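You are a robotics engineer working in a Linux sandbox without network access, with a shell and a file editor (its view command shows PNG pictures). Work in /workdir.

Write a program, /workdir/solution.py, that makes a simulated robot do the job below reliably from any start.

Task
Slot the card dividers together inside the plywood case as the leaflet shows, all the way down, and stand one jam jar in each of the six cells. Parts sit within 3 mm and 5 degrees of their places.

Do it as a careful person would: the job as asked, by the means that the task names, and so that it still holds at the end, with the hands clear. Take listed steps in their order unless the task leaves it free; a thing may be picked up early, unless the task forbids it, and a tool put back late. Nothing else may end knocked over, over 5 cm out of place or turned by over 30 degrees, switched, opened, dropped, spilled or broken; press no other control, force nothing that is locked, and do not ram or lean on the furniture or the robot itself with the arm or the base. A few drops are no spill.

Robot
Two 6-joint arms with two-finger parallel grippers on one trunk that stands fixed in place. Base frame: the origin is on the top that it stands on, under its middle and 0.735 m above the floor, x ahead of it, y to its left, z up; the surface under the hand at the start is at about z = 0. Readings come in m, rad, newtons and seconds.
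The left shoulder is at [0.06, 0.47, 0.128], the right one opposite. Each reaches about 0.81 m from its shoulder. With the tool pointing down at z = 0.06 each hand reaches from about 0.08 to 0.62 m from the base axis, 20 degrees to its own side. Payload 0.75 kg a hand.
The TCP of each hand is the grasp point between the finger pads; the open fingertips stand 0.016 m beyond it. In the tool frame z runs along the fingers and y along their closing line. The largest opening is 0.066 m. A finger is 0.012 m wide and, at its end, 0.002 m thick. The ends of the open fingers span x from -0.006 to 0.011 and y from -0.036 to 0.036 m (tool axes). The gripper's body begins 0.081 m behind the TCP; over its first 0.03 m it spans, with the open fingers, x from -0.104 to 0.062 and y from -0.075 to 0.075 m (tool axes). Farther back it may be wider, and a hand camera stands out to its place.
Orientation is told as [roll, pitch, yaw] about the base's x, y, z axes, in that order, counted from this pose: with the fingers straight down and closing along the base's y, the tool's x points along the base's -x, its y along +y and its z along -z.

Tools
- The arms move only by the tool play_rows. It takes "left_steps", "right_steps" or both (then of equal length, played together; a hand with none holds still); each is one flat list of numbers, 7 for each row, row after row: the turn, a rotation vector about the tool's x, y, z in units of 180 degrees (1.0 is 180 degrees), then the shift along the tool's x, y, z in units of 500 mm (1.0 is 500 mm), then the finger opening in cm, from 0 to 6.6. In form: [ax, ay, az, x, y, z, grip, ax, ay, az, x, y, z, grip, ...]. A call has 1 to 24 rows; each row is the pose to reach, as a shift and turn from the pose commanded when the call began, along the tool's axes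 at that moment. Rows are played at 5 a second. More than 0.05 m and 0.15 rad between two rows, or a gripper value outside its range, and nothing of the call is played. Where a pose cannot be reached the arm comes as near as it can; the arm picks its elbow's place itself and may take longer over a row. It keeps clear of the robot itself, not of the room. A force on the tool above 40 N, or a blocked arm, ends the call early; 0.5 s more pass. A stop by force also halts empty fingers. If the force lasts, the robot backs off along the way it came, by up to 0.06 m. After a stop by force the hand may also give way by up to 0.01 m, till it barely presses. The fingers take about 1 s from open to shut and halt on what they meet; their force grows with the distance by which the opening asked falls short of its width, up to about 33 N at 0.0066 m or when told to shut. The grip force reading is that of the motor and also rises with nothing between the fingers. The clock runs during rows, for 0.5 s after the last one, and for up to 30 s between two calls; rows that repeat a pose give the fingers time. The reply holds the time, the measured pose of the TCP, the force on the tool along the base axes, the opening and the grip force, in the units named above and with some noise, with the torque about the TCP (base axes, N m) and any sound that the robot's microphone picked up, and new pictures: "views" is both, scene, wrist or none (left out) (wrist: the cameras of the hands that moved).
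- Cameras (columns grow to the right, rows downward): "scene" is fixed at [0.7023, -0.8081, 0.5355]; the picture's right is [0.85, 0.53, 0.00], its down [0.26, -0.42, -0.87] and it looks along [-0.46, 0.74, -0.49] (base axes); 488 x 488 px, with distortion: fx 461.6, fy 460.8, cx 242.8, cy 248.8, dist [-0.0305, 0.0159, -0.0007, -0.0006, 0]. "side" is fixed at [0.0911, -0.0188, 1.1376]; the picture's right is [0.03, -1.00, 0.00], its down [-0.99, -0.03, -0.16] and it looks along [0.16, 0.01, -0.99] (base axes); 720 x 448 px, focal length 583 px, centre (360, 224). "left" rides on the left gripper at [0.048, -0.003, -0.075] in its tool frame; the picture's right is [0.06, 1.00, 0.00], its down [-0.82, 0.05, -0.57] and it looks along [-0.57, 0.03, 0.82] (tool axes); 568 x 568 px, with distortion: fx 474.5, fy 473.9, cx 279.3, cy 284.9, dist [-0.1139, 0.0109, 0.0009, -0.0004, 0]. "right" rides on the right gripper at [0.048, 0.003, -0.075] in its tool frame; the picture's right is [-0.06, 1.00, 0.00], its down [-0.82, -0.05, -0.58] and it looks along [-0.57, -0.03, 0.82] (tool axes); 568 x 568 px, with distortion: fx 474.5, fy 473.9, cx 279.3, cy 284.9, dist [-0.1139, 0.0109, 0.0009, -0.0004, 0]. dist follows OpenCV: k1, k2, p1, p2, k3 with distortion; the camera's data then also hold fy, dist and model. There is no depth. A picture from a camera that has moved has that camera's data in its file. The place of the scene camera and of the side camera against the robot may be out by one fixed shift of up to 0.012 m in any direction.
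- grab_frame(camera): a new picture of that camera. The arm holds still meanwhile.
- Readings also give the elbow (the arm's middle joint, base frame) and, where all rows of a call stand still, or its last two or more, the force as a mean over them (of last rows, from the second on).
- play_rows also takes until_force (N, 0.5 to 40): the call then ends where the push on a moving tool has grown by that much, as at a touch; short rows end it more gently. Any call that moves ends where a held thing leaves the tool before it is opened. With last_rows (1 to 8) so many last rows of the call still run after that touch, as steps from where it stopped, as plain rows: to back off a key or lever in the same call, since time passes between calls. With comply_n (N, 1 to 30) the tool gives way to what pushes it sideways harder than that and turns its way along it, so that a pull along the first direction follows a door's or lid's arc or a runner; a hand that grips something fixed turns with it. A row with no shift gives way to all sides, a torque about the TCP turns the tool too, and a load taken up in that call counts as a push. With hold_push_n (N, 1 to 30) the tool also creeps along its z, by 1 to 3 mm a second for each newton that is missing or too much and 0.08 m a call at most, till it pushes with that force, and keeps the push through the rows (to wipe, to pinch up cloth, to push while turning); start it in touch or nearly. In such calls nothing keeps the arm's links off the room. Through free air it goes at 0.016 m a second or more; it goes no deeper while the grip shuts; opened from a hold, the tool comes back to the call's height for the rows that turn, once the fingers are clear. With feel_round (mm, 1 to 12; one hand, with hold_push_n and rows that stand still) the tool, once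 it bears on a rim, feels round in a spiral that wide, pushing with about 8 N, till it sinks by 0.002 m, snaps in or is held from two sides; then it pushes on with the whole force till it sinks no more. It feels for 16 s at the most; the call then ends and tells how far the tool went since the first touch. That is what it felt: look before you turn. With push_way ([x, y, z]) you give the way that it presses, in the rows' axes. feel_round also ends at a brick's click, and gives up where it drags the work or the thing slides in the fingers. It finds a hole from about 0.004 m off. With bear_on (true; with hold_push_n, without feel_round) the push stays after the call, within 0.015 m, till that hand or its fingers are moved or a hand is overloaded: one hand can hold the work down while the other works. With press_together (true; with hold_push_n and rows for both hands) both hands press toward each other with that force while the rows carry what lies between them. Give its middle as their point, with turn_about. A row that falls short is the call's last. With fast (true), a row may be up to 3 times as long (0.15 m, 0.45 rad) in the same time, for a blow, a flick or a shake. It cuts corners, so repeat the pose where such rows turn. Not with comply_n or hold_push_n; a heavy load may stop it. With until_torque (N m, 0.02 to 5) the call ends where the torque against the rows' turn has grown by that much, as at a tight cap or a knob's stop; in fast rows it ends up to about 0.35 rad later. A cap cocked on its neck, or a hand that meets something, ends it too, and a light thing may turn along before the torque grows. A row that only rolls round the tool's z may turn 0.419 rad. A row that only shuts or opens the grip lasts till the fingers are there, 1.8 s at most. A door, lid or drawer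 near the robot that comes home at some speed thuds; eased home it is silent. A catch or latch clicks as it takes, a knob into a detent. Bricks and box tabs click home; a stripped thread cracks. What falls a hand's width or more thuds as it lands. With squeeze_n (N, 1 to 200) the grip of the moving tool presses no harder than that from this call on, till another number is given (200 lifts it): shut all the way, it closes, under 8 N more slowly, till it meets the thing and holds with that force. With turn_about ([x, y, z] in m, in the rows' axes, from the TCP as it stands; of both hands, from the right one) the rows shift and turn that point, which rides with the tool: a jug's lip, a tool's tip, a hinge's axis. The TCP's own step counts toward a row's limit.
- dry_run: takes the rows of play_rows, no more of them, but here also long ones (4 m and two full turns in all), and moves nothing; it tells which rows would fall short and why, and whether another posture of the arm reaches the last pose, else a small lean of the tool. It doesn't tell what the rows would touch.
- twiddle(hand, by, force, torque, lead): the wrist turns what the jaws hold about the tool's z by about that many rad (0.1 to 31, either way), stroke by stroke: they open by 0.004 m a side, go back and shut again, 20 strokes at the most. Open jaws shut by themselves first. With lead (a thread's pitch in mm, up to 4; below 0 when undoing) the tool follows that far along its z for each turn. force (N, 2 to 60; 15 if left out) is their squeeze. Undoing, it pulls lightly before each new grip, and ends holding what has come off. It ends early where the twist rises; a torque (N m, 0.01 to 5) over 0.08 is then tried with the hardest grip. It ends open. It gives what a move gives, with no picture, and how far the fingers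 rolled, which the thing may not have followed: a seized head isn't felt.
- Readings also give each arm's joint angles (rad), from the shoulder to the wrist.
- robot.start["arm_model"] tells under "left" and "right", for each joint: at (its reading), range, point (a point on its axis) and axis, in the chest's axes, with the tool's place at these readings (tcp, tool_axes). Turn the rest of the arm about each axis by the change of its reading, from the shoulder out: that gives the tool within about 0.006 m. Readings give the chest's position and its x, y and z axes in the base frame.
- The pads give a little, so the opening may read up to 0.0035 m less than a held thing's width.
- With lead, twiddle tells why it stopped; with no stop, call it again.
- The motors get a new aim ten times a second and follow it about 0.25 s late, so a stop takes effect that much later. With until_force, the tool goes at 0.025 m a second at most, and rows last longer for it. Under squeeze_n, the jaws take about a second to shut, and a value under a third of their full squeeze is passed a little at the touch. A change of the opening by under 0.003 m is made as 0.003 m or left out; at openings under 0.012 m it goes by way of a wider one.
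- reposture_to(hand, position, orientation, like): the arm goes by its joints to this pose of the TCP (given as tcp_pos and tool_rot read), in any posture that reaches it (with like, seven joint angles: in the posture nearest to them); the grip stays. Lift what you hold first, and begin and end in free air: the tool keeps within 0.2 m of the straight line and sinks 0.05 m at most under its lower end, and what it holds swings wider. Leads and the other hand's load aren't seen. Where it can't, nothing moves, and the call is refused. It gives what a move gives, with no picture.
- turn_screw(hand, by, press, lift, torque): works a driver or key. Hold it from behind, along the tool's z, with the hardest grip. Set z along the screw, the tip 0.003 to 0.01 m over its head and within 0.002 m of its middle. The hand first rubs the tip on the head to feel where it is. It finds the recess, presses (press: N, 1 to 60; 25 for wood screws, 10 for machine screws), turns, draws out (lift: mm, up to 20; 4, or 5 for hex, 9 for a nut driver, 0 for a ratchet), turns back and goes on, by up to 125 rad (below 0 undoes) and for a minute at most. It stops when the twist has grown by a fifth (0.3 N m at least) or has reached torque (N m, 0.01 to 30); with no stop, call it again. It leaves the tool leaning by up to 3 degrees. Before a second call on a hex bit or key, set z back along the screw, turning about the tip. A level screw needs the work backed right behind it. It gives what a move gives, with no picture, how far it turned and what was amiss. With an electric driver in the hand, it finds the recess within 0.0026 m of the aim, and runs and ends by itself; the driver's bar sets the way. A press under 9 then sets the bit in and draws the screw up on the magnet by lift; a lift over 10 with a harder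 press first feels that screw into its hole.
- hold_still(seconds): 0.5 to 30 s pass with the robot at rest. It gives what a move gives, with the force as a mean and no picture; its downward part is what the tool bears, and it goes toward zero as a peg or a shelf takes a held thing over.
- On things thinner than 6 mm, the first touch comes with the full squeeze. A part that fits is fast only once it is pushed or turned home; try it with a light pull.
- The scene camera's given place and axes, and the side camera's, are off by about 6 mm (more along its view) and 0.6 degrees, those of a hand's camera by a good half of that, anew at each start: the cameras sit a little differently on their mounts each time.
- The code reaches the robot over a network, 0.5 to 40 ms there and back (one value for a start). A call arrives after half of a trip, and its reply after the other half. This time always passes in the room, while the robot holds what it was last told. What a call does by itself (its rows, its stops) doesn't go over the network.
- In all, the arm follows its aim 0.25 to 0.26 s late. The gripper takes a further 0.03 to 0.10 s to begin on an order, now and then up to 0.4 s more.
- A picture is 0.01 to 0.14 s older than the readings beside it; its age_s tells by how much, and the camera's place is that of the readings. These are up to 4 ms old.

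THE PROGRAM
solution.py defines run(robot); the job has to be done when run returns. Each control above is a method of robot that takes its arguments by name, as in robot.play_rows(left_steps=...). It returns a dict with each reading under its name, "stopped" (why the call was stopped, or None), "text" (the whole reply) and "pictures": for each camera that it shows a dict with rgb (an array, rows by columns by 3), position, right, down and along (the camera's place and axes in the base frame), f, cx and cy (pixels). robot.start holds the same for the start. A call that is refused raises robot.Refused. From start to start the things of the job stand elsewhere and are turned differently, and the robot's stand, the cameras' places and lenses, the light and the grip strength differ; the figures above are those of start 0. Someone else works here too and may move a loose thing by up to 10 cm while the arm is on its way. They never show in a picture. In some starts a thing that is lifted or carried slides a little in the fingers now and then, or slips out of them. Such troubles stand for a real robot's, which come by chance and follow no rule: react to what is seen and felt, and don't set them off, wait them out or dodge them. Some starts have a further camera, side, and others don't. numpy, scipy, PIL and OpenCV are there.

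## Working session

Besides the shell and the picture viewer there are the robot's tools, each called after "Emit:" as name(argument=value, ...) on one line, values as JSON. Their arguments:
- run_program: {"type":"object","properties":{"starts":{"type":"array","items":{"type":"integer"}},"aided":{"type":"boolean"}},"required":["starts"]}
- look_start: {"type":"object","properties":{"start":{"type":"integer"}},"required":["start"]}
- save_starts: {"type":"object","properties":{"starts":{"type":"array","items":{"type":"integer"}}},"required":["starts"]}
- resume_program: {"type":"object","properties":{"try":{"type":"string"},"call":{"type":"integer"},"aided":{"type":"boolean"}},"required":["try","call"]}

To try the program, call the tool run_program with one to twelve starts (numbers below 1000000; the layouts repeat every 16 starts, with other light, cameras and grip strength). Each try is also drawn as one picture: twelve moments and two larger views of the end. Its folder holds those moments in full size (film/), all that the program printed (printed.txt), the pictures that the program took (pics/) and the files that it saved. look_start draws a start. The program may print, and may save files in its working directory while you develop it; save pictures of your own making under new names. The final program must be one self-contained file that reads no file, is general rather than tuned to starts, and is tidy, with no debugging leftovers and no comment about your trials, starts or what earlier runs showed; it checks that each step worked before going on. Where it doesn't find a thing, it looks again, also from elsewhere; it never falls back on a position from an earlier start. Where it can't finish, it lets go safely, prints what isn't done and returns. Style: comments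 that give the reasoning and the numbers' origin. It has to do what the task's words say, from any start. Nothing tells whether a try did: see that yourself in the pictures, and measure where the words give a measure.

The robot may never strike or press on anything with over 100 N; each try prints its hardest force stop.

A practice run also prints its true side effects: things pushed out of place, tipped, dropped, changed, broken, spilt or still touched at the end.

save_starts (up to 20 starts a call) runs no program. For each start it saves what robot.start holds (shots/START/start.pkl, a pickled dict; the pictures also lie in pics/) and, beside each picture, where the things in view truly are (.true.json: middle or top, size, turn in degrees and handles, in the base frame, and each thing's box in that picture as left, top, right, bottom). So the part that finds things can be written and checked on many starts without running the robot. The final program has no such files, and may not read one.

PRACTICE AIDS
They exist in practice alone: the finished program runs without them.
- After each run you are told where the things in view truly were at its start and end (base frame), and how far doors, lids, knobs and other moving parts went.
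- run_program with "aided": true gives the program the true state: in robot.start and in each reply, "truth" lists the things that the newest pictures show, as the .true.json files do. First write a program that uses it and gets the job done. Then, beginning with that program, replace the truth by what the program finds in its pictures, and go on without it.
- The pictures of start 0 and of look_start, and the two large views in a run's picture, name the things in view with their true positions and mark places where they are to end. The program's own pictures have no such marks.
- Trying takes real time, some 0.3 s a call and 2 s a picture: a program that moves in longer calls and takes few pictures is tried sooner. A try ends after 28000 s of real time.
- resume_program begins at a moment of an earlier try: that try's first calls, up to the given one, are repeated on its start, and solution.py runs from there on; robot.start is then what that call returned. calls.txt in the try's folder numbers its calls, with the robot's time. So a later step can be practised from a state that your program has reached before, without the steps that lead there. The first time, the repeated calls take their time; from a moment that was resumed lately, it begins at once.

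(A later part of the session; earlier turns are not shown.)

```bash
cd /workdir; mkdir -p dev; cat > dev/summ.py <<'E'
import pickle, json, glob, numpy as np, cv2
for s in range(16):
    d=pickle.load(open(f'shots/{s}/start.pkl','rb'))
    th={}
    for f in glob.glob(f'shots/{s}/pics/*.true.json'):
        for t in json.load(open(f))['things']:
            th[(t['name'],tuple(t['centre']))]=t
    print('== start',s, list(d['pictures']), d['left_tcp_pos'], d['right_tcp_pos'], d['chest position'], d['arm_model']['left']['point'][0], d['arm_model']['right']['point'][0])
    print('   scene', d['pictures']['scene']['position'], d['pictures']['scene']['along'], d['pictures']['scene']['f'], 'side', d['pictures'].get('side',{}).get('position'), 'hand f', d['pictures']['left']['f'], d['pictures']['left']['rgb'].shape)
    for k in sorted(th):
        t=th[k]; print('   ',t['name'],t['centre'],t['size'],t['yaw'])
ims=[];ims2=[]
for s in range(16):
    d=pickle.load(open(f'shots/{s}/start.pkl','rb'))
    ims.append(cv2.resize(d['pictures']['scene']['rgb'],(488,488)))
    if 'side' in d['pictures']:
        im=cv2.resize(d['pictures']['side']['rgb'],(720,448)).copy(); cv2.putText(im,str(s),(5,25),0,1,(255,0,0),2); ims2.append(im)
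g=np.vstack([np.hstack(ims[i*4:i*4+4]) for i in range(4)])
cv2.imwrite('dev/scenes.png',g[...,::-1])
while len(ims2)%3: ims2.append(ims2[0]*0)
g=np.vstack([np.hstack(ims2[i*3:i*3+3]) for i in range(len(ims2)//3)])
cv2.imwrite('dev/sides.png',g[...,::-1])
E
python3 dev/summ.py
```

```text
== start 0 ['scene', 'right', 'left', 'side'] [0.3374, 0.1018, 0.2388] [0.3085, -0.1713, 0.2398] [-0.0, -0.0001, 0.1279] [0.06, 0.47, -0.048] [0.06, -0.47, -0.048]
   scene [ 0.7023 -0.8081  0.5355] [-0.4649  0.7368 -0.4909] 461.6 side [ 0.0911 -0.0188  1.1376] hand f 474.5 (568, 568, 3)
    cross divider [0.259, 0.317, 0.041] [0.164, 0.003, 0.066] -3.0
    cross divider [0.261, 0.353, 0.041] [0.164, 0.003, 0.066] -3.0
    cross divider [0.263, 0.389, 0.041] [0.164, 0.003, 0.066] -3.0
    cross divider [0.265, 0.425, 0.041] [0.164, 0.003, 0.066] -3.0
    leaflet [0.636, 0.061, 0.133] [0.42, 0.193, 0.265] -89.0
    long divider [0.232, 0.159, 0.041] [0.228, 0.003, 0.066] -2.0
    long divider [0.233, 0.195, 0.041] [0.228, 0.003, 0.066] -2.0
    long divider [0.235, 0.231, 0.041] [0.228, 0.003, 0.066] -2.0
    narrow divider stand [0.233, 0.195, 0.012] [0.116, 0.11, 0.024] -92.0
    plum jam jar [0.097, -0.261, 0.044] [0.054, 0.053, 0.088] 48.0
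    plum jam jar [0.178, -0.004, 0.044] [0.054, 0.053, 0.088] 110.0
    plum jam jar [0.222, -0.291, 0.044] [0.054, 0.053, 0.088] -157.0
    plum jam jar [0.353, -0.319, 0.044] [0.054, 0.053, 0.088] -42.0
    plum jam jar [0.432, -0.455, 0.044] [0.054, 0.053, 0.088] 107.0
    plum jam jar [0.546, -0.278, 0.044] [0.054, 0.053, 0.088] 41.0
    plywood jar case [0.387, -0.048, 0.05] [0.248, 0.186, 0.099] -105.0
== start 1 ['scene', 'right', 'left', 'side'] [0.32, 0.1479, 0.2401] [0.3318, -0.1196, 0.2402] [-0.0001, 0.0, 0.1281] [0.06, 0.47, -0.048] [0.06, -0.47, -0.048]
   scene [-0.3983 -0.5825  0.4547] [ 0.8134  0.4998 -0.2976] 447.4 side [0.1421 0.0333 1.1196] hand f 474.5 (568, 568, 3)
    cross divider [0.38, 0.405, 0.041] [0.164, 0.003, 0.066] 2.0
    cross divider [0.382, 0.369, 0.041] [0.164, 0.003, 0.066] 2.0
    cross divider [0.383, 0.333, 0.041] [0.164, 0.003, 0.066] 2.0
    cross divider [0.384, 0.297, 0.041] [0.164, 0.003, 0.066] 2.0
    long divider [0.387, 0.14, 0.041] [0.228, 0.003, 0.066] -3.0
    long divider [0.389, 0.176, 0.041] [0.228, 0.003, 0.066] -3.0
    long divider [0.391, 0.212, 0.041] [0.228, 0.003, 0.066] -3.0
    narrow divider stand [0.389, 0.176, 0.012] [0.116, 0.11, 0.024] -93.0
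    plum jam jar [0.191, 0.009, 0.044] [0.054, 0.053, 0.088] 128.0
    plum jam jar [0.224, -0.406, 0.044] [0.054, 0.053, 0.088] 86.0
    plum jam jar [0.262, -0.266, 0.044] [0.054, 0.053, 0.088] 32.0
    plum jam jar [0.263, -0.161, 0.044] [0.054, 0.053, 0.088] 32.0
    plum jam jar [0.322, -0.463, 0.044] [0.054, 0.053, 0.088] -147.0
    plum jam jar [0.41, -0.225, 0.044] [0.054, 0.053, 0.088] -159.0
    plywood jar case [0.383, -0.005, 0.05] [0.248, 0.186, 0.099] -4.0
    wide divider stand [0.382, 0.351, 0.012] [0.152, 0.1, 0.024] -88.0
== start 2 ['scene', 'right', 'left', 'side'] [0.3492, 0.2285, 0.2409] [0.335, -0.1102, 0.2402] [0.0, 0.0002, 0.1279] [0.06, 0.47, -0.048] [0.06, -0.47, -0.048]
   scene [ 0.7408 -0.6672  0.5905] [-0.4842  0.6763 -0.5551] 518.4 side [ 0.0803 -0.1474  1.1249] hand f 474.5 (568, 568, 3)
    cross divider [0.319, 0.346, 0.041] [0.164, 0.003, 0.066] -38.0
    cross divider [0.341, 0.375, 0.041] [0.164, 0.003, 0.066] -38.0
    cross divider [0.363, 0.403, 0.041] [0.164, 0.003, 0.066] -38.0
    cross divider [0.386, 0.432, 0.041] [0.164, 0.003, 0.066] -38.0
    long divider [0.272, 0.127, 0.041] [0.228, 0.003, 0.066] -1.0
    long divider [0.273, 0.163, 0.041] [0.228, 0.003, 0.066] -1.0
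    long divider [0.274, 0.199, 0.041] [0.228, 0.003, 0.066] -1.0
    narrow divider stand [0.273, 0.163, 0.012] [0.116, 0.11, 0.024] -91.0
    plum jam jar [0.057, -0.115, 0.044] [0.054, 0.053, 0.088] -103.0
    plum jam jar [0.171, -0.05, 0.044] [0.054, 0.053, 0.088] 152.0
    plum jam jar [0.251, -0.406, 0.044] [0.054, 0.053, 0.088] 80.0
    plum jam jar [0.288, -0.281, 0.044] [0.054, 0.053, 0.088] 38.0
    plum jam jar [0.394, -0.388, 0.044] [0.054, 0.053, 0.088] -30.0
    plum jam jar [0.437, -0.245, 0.044] [0.054, 0.053, 0.088] -4.0
    plywood jar case [0.372, -0.056, 0.05] [0.248, 0.186, 0.099] -169.0
    wide divider stand [0.352, 0.389, 0.012] [0.152, 0.1, 0.024] -128.0
== start 3 ['scene', 'right', 'left', 'side'] [0.2671, 0.3225, 0.362] [0.3954, -0.4702, 0.2033] [-0.0002, -0.0001, 0.128] [0.06, 0.47, -0.048] [0.06, -0.47, -0.048]
   scene [-0.2952 -0.7519  0.5652] [ 0.6004  0.6818 -0.4178] 432.8 side [-0.1821  0.0082  1.1504] hand f 474.5 (568, 568, 3)
    cross divider [0.306, 0.586, 0.041] [0.164, 0.003, 0.066] 5.0
    cross divider [0.309, 0.551, 0.041] [0.164, 0.003, 0.066] 5.0
    cross divider [0.312, 0.515, 0.041] [0.164, 0.003, 0.066] 5.0
    cross divider [0.315, 0.479, 0.041] [0.164, 0.003, 0.066] 5.0
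    long divider [0.267, 0.283, 0.041] [0.228, 0.003, 0.066] -27.0
    long divider [0.283, 0.315, 0.041] [0.228, 0.003, 0.066] -27.0
    long divider [0.299, 0.347, 0.041] [0.228, 0.003, 0.066] -27.0
    masking tape roll [0.7, -0.42, 0.012] [0.1, 0.1, 0.024] -65.0
    narrow divider stand [0.283, 0.315, 0.012] [0.116, 0.11, 0.024] -117.0
    plum jam jar [0.105, -0.234, 0.044] [0.054, 0.053, 0.088] -156.0
    plum jam jar [0.167, -0.09, 0.044] [0.054, 0.053, 0.088] -28.0
    plum jam jar [0.284, -0.193, 0.044] [0.054, 0.053, 0.088] 158.0
    plum jam jar [0.356, -0.086, 0.044] [0.054, 0.053, 0.088] -129.0
    plum jam jar [0.37, -0.329, 0.044] [0.054, 0.053, 0.088] 176.0
    plum jam jar [0.429, 0.142, 0.044] [0.054, 0.053, 0.088] -103.0
    plywood jar case [0.232, 0.098, 0.05] [0.248, 0.186, 0.099] 12.0
== start 4 ['scene', 'right', 'left', 'side'] [0.2891, 0.0073, 0.2384] [0.3813, -0.3765, 0.2766] [0.0001, 0.0001, 0.128] [0.06, 0.47, -0.048] [0.06, -0.47, -0.048]
   scene [-0.2421 -0.7657  0.55  ] [ 0.5312  0.7249 -0.4386] 396.1 side [-0.0329 -0.1313  1.0897] hand f 474.5 (568, 568, 3)
    cross divider [0.171, 0.361, 0.041] [0.164, 0.003, 0.066] 20.0
    cross divider [0.183, 0.327, 0.041] [0.164, 0.003, 0.066] 20.0
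    cross divider [0.195, 0.293, 0.041] [0.164, 0.003, 0.066] 20.0
    cross divider [0.207, 0.259, 0.041] [0.164, 0.003, 0.066] 20.0
    leaflet [0.618, -0.13, 0.133] [0.42, 0.193, 0.265] -89.0
    long divider [0.287, 0.105, 0.041] [0.228, 0.003, 0.066] -7.0
    long divider [0.292, 0.141, 0.041] [0.228, 0.003, 0.066] -7.0
    long divider [0.297, 0.177, 0.041] [0.228, 0.003, 0.066] -7.0
    narrow divider stand [0.292, 0.141, 0.012] [0.116, 0.11, 0.024] -97.0
    plum jam jar [0.003, -0.177, 0.044] [0.054, 0.053, 0.088] 39.0
    plum jam jar [0.097, -0.204, 0.044] [0.054, 0.053, 0.088] 67.0
    plum jam jar [0.227, -0.364, 0.044] [0.054, 0.053, 0.088] -47.0
    plum jam jar [0.353, -0.46, 0.044] [0.054, 0.053, 0.088] -129.0
    plum jam jar [0.389, -0.26, 0.044] [0.054, 0.053, 0.088] -178.0
    plum jam jar [0.438, -0.346, 0.044] [0.054, 0.053, 0.088] 43.0
    plywood jar case [0.312, -0.07, 0.05] [0.248, 0.186, 0.099] -94.0
== start 5 ['scene', 'right', 'left', 'side'] [0.3327, 0.1158, 0.2395] [0.3072, -0.1747, 0.2638] [0.0, 0.0, 0.1277] [0.06, 0.47, -0.048] [0.06, -0.47, -0.048]
   scene [-0.2188 -0.7686  0.5031] [ 0.6124  0.68   -0.4032] 486.9 side [-0.0935 -0.2441  1.4327] hand f 474.5 (568, 568, 3)
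    cross divider [0.46, 0.414, 0.041] [0.164, 0.003, 0.066] 1.0
    cross divider [0.461, 0.378, 0.041] [0.164, 0.003, 0.066] 1.0
    cross divider [0.462, 0.306, 0.041] [0.164, 0.003, 0.066] 1.0
    cross divider [0.462, 0.342, 0.041] [0.164, 0.003, 0.066] 1.0
    long divider [0.42, 0.164, 0.041] [0.228, 0.003, 0.066] -3.0
    long divider [0.422, 0.2, 0.041] [0.228, 0.003, 0.066] -3.0
    long divider [0.424, 0.235, 0.041] [0.228, 0.003, 0.066] -3.0
    narrow divider stand [0.422, 0.2, 0.012] [0.116, 0.11, 0.024] -93.0
    plum jam jar [0.086, -0.16, 0.044] [0.054, 0.053, 0.088] 156.0
    plum jam jar [0.2, -0.078, 0.044] [0.054, 0.053, 0.088] -13.0
    plum jam jar [0.353, -0.355, 0.044] [0.054, 0.053, 0.088] -12.0
    plum jam jar [0.406, -0.448, 0.044] [0.054, 0.053, 0.088] -106.0
    plum jam jar [0.476, -0.187, 0.044] [0.054, 0.053, 0.088] -52.0
    plum jam jar [0.523, -0.291, 0.044] [0.054, 0.053, 0.088] -170.0
    plywood jar case [0.385, -0.016, 0.05] [0.248, 0.186, 0.099] 176.0
    wide divider stand [0.461, 0.36, 0.012] [0.152, 0.1, 0.024] -89.0
== start 6 ['scene', 'right', 'left', 'side'] [0.3092, 0.1696, 0.2401] [0.3209, -0.1443, 0.2396] [0.0002, -0.0001, 0.1281] [0.06, 0.47, -0.048] [0.06, -0.47, -0.048]
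   scene [-0.3502 -1.3935  0.8014] [ 0.427   0.8194 -0.3825] 634.7 side [ 0.0667 -0.1422  1.098 ] hand f 474.5 (568, 568, 3)
    cross divider [0.315, 0.466, 0.041] [0.164, 0.003, 0.066] 30.0
    cross divider [0.333, 0.435, 0.041] [0.164, 0.003, 0.066] 30.0
    cross divider [0.35, 0.404, 0.041] [0.164, 0.003, 0.066] 30.0
    cross divider [0.368, 0.373, 0.041] [0.164, 0.003, 0.066] 30.0
    long divider [0.31, 0.202, 0.041] [0.228, 0.003, 0.066] -2.0
    long divider [0.311, 0.238, 0.041] [0.228, 0.003, 0.066] -2.0
    long divider [0.312, 0.274, 0.041] [0.228, 0.003, 0.066] -2.0
    narrow divider stand [0.311, 0.238, 0.012] [0.116, 0.11, 0.024] -92.0
    plum jam jar [0.146, -0.075, 0.044] [0.054, 0.053, 0.088] -98.0
    plum jam jar [0.15, -0.173, 0.044] [0.054, 0.053, 0.088] 138.0
    plum jam jar [0.25, -0.204, 0.044] [0.054, 0.053, 0.088] 122.0
    plum jam jar [0.379, -0.162, 0.044] [0.054, 0.053, 0.088] -93.0
    plum jam jar [0.49, -0.375, 0.044] [0.054, 0.053, 0.088] -73.0
    plum jam jar [0.545, -0.201, 0.044] [0.054, 0.053, 0.088] 35.0
    plywood jar case [0.308, 0.028, 0.05] [0.248, 0.186, 0.099] -85.0
    wide divider stand [0.341, 0.419, 0.012] [0.152, 0.1, 0.024] -60.0
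== start 7 ['scene', 'right', 'left', 'side'] [0.3256, 0.2625, 0.2919] [0.3486, -0.0572, 0.2384] [-0.0001, -0.0, 0.128] [0.06, 0.47, -0.048] [0.06, -0.47, -0.048]
   scene [-0.8189 -1.24    0.6146] [ 0.627   0.7329 -0.2641] 634.7 side [-0.0739  0.3061  1.1353] hand f 474.5 (568, 568, 3)
    cross divider [0.338, 0.561, 0.041] [0.164, 0.003, 0.066] 28.0
    cross divider [0.355, 0.529, 0.041] [0.164, 0.003, 0.066] 28.0
    cross divider [0.372, 0.497, 0.041] [0.164, 0.003, 0.066] 28.0
    cross divider [0.39, 0.466, 0.041] [0.164, 0.003, 0.066] 28.0
    leaflet [0.565, 0.013, 0.133] [0.42, 0.193, 0.265] -88.0
    long divider [0.292, 0.371, 0.041] [0.228, 0.003, 0.066] 11.0
    long divider [0.299, 0.336, 0.041] [0.228, 0.003, 0.066] 11.0
    long divider [0.306, 0.3, 0.041] [0.228, 0.003, 0.066] 11.0
    narrow divider stand [0.299, 0.336, 0.012] [0.116, 0.11, 0.024] -79.0
    plum jam jar [0.04, 0.097, 0.044] [0.054, 0.053, 0.088] -55.0
    plum jam jar [0.082, -0.226, 0.044] [0.054, 0.053, 0.088] 44.0
    plum jam jar [0.257, -0.08, 0.044] [0.054, 0.053, 0.088] -43.0
    plum jam jar [0.314, -0.327, 0.044] [0.054, 0.053, 0.088] 154.0
    plum jam jar [0.316, -0.218, 0.044] [0.054, 0.053, 0.088] -32.0
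    plum jam jar [0.353, -0.102, 0.044] [0.054, 0.053, 0.088] 78.0
    plywood jar case [0.327, 0.109, 0.05] [0.248, 0.186, 0.099] -95.0
== start 8 ['scene', 'right', 'left', 'side'] [0.3071, 0.2844, 0.3118] [0.3958, -0.4689, 0.2036] [0.0, -0.0001, 0.128] [0.06, 0.47, -0.048] [0.06, -0.47, -0.048]
   scene [ 0.0698 -0.1018  1.1509] [ 0.2369  0.1167 -0.9645] 378.7 side [ 0.5782 -0.1357  1.4884] hand f 474.5 (568, 568, 3)
    cross divider [0.365, 0.448, 0.041] [0.164, 0.003, 0.066] -11.0
    cross divider [0.372, 0.483, 0.041] [0.164, 0.003, 0.066] -11.0
    cross divider [0.379, 0.519, 0.041] [0.164, 0.003, 0.066] -11.0
    cross divider [0.386, 0.554, 0.041] [0.164, 0.003, 0.066] -11.0
    long divider [0.26, 0.297, 0.041] [0.228, 0.003, 0.066] -5.0
    long divider [0.263, 0.333, 0.041] [0.228, 0.003, 0.066] -5.0
    long divider [0.266, 0.368, 0.041] [0.228, 0.003, 0.066] -5.0
    narrow divider stand [0.263, 0.333, 0.012] [0.116, 0.11, 0.024] -95.0
    plum jam jar [0.145, -0.191, 0.044] [0.054, 0.053, 0.088] -87.0
    plum jam jar [0.156, -0.113, 0.044] [0.054, 0.053, 0.088] 95.0
    plum jam jar [0.264, -0.159, 0.044] [0.054, 0.053, 0.088] -143.0
    plum jam jar [0.329, -0.059, 0.044] [0.054, 0.053, 0.088] -75.0
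    plum jam jar [0.395, -0.29, 0.044] [0.054, 0.053, 0.088] -94.0
    plum jam jar [0.431, -0.058, 0.044] [0.054, 0.053, 0.088] 144.0
    plywood jar case [0.285, 0.114, 0.05] [0.248, 0.186, 0.099] 169.0
    wide divider stand [0.376, 0.501, 0.012] [0.152, 0.1, 0.024] -101.0
== start 9 ['scene', 'right', 'left', 'side'] [0.3271, 0.1328, 0.282] [0.3162, -0.1553, 0.2898] [-0.0, 0.0001, 0.1279] [0.06, 0.47, -0.048] [0.06, -0.47, -0.048]
   scene [ 0.0907 -1.185   0.6046] [ 0.1894  0.8991 -0.3946] 634.7 side [-0.1889 -0.004   1.3833] hand f 474.5 (568, 568, 3)
    cross divider [0.374, 0.44, 0.041] [0.164, 0.003, 0.066] 24.0
    cross divider [0.388, 0.407, 0.041] [0.164, 0.003, 0.066] 24.0
    cross divider [0.402, 0.374, 0.041] [0.164, 0.003, 0.066] 24.0
    cross divider [0.417, 0.341, 0.041] [0.164, 0.003, 0.066] 24.0
    long divider [0.288, 0.157, 0.041] [0.228, 0.003, 0.066] -26.0
    long divider [0.304, 0.19, 0.041] [0.228, 0.003, 0.066] -26.0
    long divider [0.319, 0.222, 0.041] [0.228, 0.003, 0.066] -26.0
    narrow divider stand [0.304, 0.19, 0.012] [0.116, 0.11, 0.024] -116.0
    plum jam jar [0.177, -0.339, 0.044] [0.054, 0.053, 0.088] -152.0
    plum jam jar [0.251, -0.221, 0.044] [0.054, 0.053, 0.088] -71.0
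    plum jam jar [0.316, -0.374, 0.044] [0.054, 0.053, 0.088] 134.0
    plum jam jar [0.367, -0.268, 0.044] [0.054, 0.053, 0.088] 27.0
    plum jam jar [0.428, -0.41, 0.044] [0.054, 0.053, 0.088] 80.0
    plum jam jar [0.472, -0.08, 0.044] [0.054, 0.053, 0.088] 177.0
    plywood jar case [0.258, -0.036, 0.05] [0.248, 0.186, 0.099] 10.0
    wide divider stand [0.395, 0.391, 0.012] [0.152, 0.1, 0.024] -66.0
== start 10 ['scene', 'right', 'left', 'side'] [0.3122, 0.1644, 0.2391] [0.3182, -0.1518, 0.2394] [-0.0, -0.0001, 0.1281] [0.06, 0.47, -0.048] [0.06, -0.47, -0.048]
   scene [-0.4317  0.5464  0.5719] [ 0.7261 -0.5426 -0.4224] 531.1 side [ 0.0518 -0.2001  1.1214] hand f 474.5 (568, 568, 3)
    cross divider [0.296, 0.284, 0.041] [0.164, 0.003, 0.066] -9.0
    cross divider [0.301, 0.319, 0.041] [0.164, 0.003, 0.066] -9.0
    cross divider [0.307, 0.355, 0.041] [0.164, 0.003, 0.066] -9.0
    cross divider [0.313, 0.39, 0.041] [0.164, 0.003, 0.066] -9.0
    long divider [0.282, 0.175, 0.041] [0.228, 0.003, 0.066] 26.0
    long divider [0.298, 0.143, 0.041] [0.228, 0.003, 0.066] 26.0
    long divider [0.314, 0.11, 0.041] [0.228, 0.003, 0.066] 26.0
    narrow divider stand [0.298, 0.143, 0.012] [0.116, 0.11, 0.024] -64.0
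    plum jam jar [0.079, -0.25, 0.044] [0.054, 0.053, 0.088] 80.0
    plum jam jar [0.147, 0.013, 0.044] [0.054, 0.053, 0.088] -92.0
    plum jam jar [0.179, -0.318, 0.044] [0.054, 0.053, 0.088] 148.0
    plum jam jar [0.35, -0.452, 0.044] [0.054, 0.053, 0.088] 36.0
    plum jam jar [0.362, -0.295, 0.044] [0.054, 0.053, 0.088] -96.0
    plum jam jar [0.447, -0.196, 0.044] [0.054, 0.053, 0.088] -176.0
    plywood jar case [0.291, -0.092, 0.05] [0.248, 0.186, 0.099] -88.0
    wide divider stand [0.304, 0.337, 0.012] [0.152, 0.1, 0.024] -99.0
== start 11 ['scene', 'right', 'left', 'side'] [0.3187, 0.1509, 0.2404] [0.3339, -0.1132, 0.2405] [0.0, -0.0, 0.128] [0.06, 0.47, -0.048] [0.06, -0.47, -0.048]
   scene [-0.1866  0.0274  1.3858] [ 0.3728 -0.0308 -0.9274] 562.3 side [0.6351 0.128  1.0625] hand f 474.5 (568, 568, 3)
    cross divider [0.397, 0.45, 0.041] [0.164, 0.003, 0.066] 6.0
    cross divider [0.401, 0.415, 0.041] [0.164, 0.003, 0.066] 6.0
    cross divider [0.405, 0.379, 0.041] [0.164, 0.003, 0.066] 6.0
    cross divider [0.409, 0.343, 0.041] [0.164, 0.003, 0.066] 6.0
    leaflet [0.633, -0.027, 0.133] [0.42, 0.193, 0.265] -95.0
    long divider [0.315, 0.203, 0.041] [0.228, 0.003, 0.066] -4.0
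    long divider [0.318, 0.238, 0.041] [0.228, 0.003, 0.066] -4.0
    long divider [0.321, 0.274, 0.041] [0.228, 0.003, 0.066] -4.0
    narrow divider stand [0.318, 0.238, 0.012] [0.116, 0.11, 0.024] -94.0
    plum jam jar [0.187, -0.114, 0.044] [0.054, 0.053, 0.088] -13.0
    plum jam jar [0.242, -0.37, 0.044] [0.054, 0.053, 0.088] 50.0
    plum jam jar [0.256, -0.268, 0.044] [0.054, 0.053, 0.088] -80.0
    plum jam jar [0.369, -0.42, 0.044] [0.054, 0.053, 0.088] -4.0
    plum jam jar [0.4, -0.245, 0.044] [0.054, 0.053, 0.088] 163.0
    plum jam jar [0.414, -0.15, 0.044] [0.054, 0.053, 0.088] 3.0
    plywood jar case [0.307, 0.048, 0.05] [0.248, 0.186, 0.099] 173.0
== start 12 ['scene', 'right', 'left', 'side'] [0.3446, 0.2362, 0.2399] [0.2884, -0.0229, 0.2385] [-0.0, 0.0002, 0.1279] [0.06, 0.47, -0.048] [0.06, -0.47, -0.048]
   scene [ 0.6593 -1.0074  0.7046] [-0.3097  0.8217 -0.4784] 634.7 side [-0.0702  0.3646  1.3962] hand f 474.5 (568, 568, 3)
    cross divider [0.302, 0.546, 0.041] [0.164, 0.003, 0.066] 17.0
    cross divider [0.313, 0.511, 0.041] [0.164, 0.003, 0.066] 17.0
    cross divider [0.323, 0.477, 0.041] [0.164, 0.003, 0.066] 17.0
    cross divider [0.334, 0.443, 0.041] [0.164, 0.003, 0.066] 17.0
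    leaflet [0.618, 0.149, 0.133] [0.42, 0.193, 0.265] -89.0
    long divider [0.309, 0.281, 0.041] [0.228, 0.003, 0.066] -2.0
    long divider [0.31, 0.317, 0.041] [0.228, 0.003, 0.066] -2.0
    long divider [0.311, 0.353, 0.041] [0.228, 0.003, 0.066] -2.0
    narrow divider stand [0.31, 0.317, 0.012] [0.116, 0.11, 0.024] -92.0
    plum jam jar [0.197, 0.042, 0.044] [0.054, 0.053, 0.088] -43.0
    plum jam jar [0.251, -0.139, 0.044] [0.054, 0.053, 0.088] -15.0
    plum jam jar [0.292, -0.252, 0.044] [0.054, 0.053, 0.088] -22.0
    plum jam jar [0.403, -0.307, 0.044] [0.054, 0.053, 0.088] 18.0
    plum jam jar [0.45, -0.109, 0.044] [0.054, 0.053, 0.088] 18.0
    plum jam jar [0.55, -0.244, 0.044] [0.054, 0.053, 0.088] -159.0
    plywood jar case [0.366, 0.074, 0.05] [0.248, 0.186, 0.099] -85.0
== start 13 ['scene', 'right', 'left', 'side'] [0.2644, 0.1152, 0.2868] [0.3321, -0.119, 0.2391] [0.0002, 0.0, 0.128] [0.06, 0.47, -0.048] [0.06, -0.47, -0.048]
   scene [-0.3128 -1.0235  0.683 ] [ 0.5059  0.7501 -0.4258] 634.7 side [ 0.6077 -0.0608  1.4394] hand f 474.5 (568, 568, 3)
    cross divider [0.237, 0.315, 0.041] [0.164, 0.003, 0.066] -22.0
    cross divider [0.25, 0.349, 0.041] [0.164, 0.003, 0.066] -22.0
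    cross divider [0.264, 0.382, 0.041] [0.164, 0.003, 0.066] -22.0
    cross divider [0.277, 0.416, 0.041] [0.164, 0.003, 0.066] -22.0
    long divider [0.322, 0.235, 0.041] [0.228, 0.003, 0.066] 3.0
    long divider [0.323, 0.199, 0.041] [0.228, 0.003, 0.066] 3.0
    long divider [0.325, 0.163, 0.041] [0.228, 0.003, 0.066] 3.0
    narrow divider stand [0.323, 0.199, 0.012] [0.116, 0.11, 0.024] -87.0
    plum jam jar [0.159, -0.297, 0.044] [0.054, 0.053, 0.088] 10.0
    plum jam jar [0.269, -0.246, 0.044] [0.054, 0.053, 0.088] -166.0
    plum jam jar [0.378, -0.42, 0.044] [0.054, 0.053, 0.088] 134.0
    plum jam jar [0.405, -0.2, 0.044] [0.054, 0.053, 0.088] -99.0
    plum jam jar [0.499, -0.095, 0.044] [0.054, 0.053, 0.088] -81.0
    plum jam jar [0.523, -0.297, 0.044] [0.054, 0.053, 0.088] -163.0
    plywood jar case [0.346, -0.013, 0.05] [0.248, 0.186, 0.099] -90.0
    wide divider stand [0.257, 0.366, 0.012] [0.152, 0.1, 0.024] -112.0
== start 14 ['scene', 'right', 'left', 'side'] [0.3219, 0.1433, 0.2389] [0.3342, -0.113, 0.2394] [-0.0, 0.0, 0.1281] [0.06, 0.47, -0.048] [0.06, -0.47, -0.048]
   scene [-0.0457 -0.0817  1.1171] [ 0.2426  0.0956 -0.9654] 416.7 side [0.5313 0.3013 1.4497] hand f 474.5 (568, 568, 3)
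    cross divider [0.283, 0.329, 0.041] [0.164, 0.003, 0.066] -39.0
    cross divider [0.305, 0.356, 0.041] [0.164, 0.003, 0.066] -39.0
    cross divider [0.328, 0.384, 0.041] [0.164, 0.003, 0.066] -39.0
    cross divider [0.351, 0.412, 0.041] [0.164, 0.003, 0.066] -39.0
    long divider [0.317, 0.227, 0.041] [0.228, 0.003, 0.066] 10.0
    long divider [0.323, 0.191, 0.041] [0.228, 0.003, 0.066] 10.0
    long divider [0.329, 0.156, 0.041] [0.228, 0.003, 0.066] 10.0
    narrow divider stand [0.323, 0.191, 0.012] [0.116, 0.11, 0.024] -80.0
    plum jam jar [0.148, -0.196, 0.044] [0.054, 0.053, 0.088] 97.0
    plum jam jar [0.168, -0.104, 0.044] [0.054, 0.053, 0.088] -92.0
    plum jam jar [0.256, -0.265, 0.044] [0.054, 0.053, 0.088] -128.0
    plum jam jar [0.271, -0.382, 0.044] [0.054, 0.053, 0.088] -121.0
    plum jam jar [0.418, -0.272, 0.044] [0.054, 0.053, 0.088] 9.0
    plum jam jar [0.472, -0.365, 0.044] [0.054, 0.053, 0.088] -153.0
    plywood jar case [0.338, -0.033, 0.05] [0.248, 0.186, 0.099] -97.0
    wide divider stand [0.317, 0.37, 0.012] [0.152, 0.1, 0.024] -129.0
== start 15 ['scene', 'right', 'left', 'side'] [0.3023, 0.1826, 0.2412] [0.2734, -0.0934, 0.2816] [-0.0001, 0.0001, 0.128] [0.06, 0.47, -0.048] [0.06, -0.47, -0.048]
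   scene [ 0.2462 -0.8605  0.5573] [ 0.1754  0.8488 -0.4987] 582.2 side [0.0157 0.0117 1.0945] hand f 474.5 (568, 568, 3)
    cross divider [0.311, 0.318, 0.041] [0.164, 0.003, 0.066] -1.0
    cross divider [0.311, 0.354, 0.041] [0.164, 0.003, 0.066] -1.0
    cross divider [0.312, 0.39, 0.041] [0.164, 0.003, 0.066] -1.0
    cross divider [0.312, 0.426, 0.041] [0.164, 0.003, 0.066] -1.0
    long divider [0.359, 0.146, 0.041] [0.228, 0.003, 0.066] -29.0
    long divider [0.377, 0.178, 0.041] [0.228, 0.003, 0.066] -29.0
    long divider [0.394, 0.209, 0.041] [0.228, 0.003, 0.066] -29.0
    narrow divider stand [0.377, 0.178, 0.012] [0.116, 0.11, 0.024] -119.0
    plum jam jar [0.176, -0.215, 0.044] [0.054, 0.053, 0.088] -22.0
    plum jam jar [0.204, -0.016, 0.044] [0.054, 0.053, 0.088] 142.0
    plum jam jar [0.263, -0.1, 0.044] [0.054, 0.053, 0.088] 13.0
    plum jam jar [0.266, -0.251, 0.044] [0.054, 0.053, 0.088] -37.0
    plum jam jar [0.42, -0.406, 0.044] [0.054, 0.053, 0.088] 135.0
    plum jam jar [0.481, -0.307, 0.044] [0.054, 0.053, 0.088] 139.0
    plywood jar case [0.428, -0.073, 0.05] [0.248, 0.186, 0.099] 92.0
    wide divider stand [0.311, 0.372, 0.012] [0.152, 0.1, 0.024] -91.0
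```

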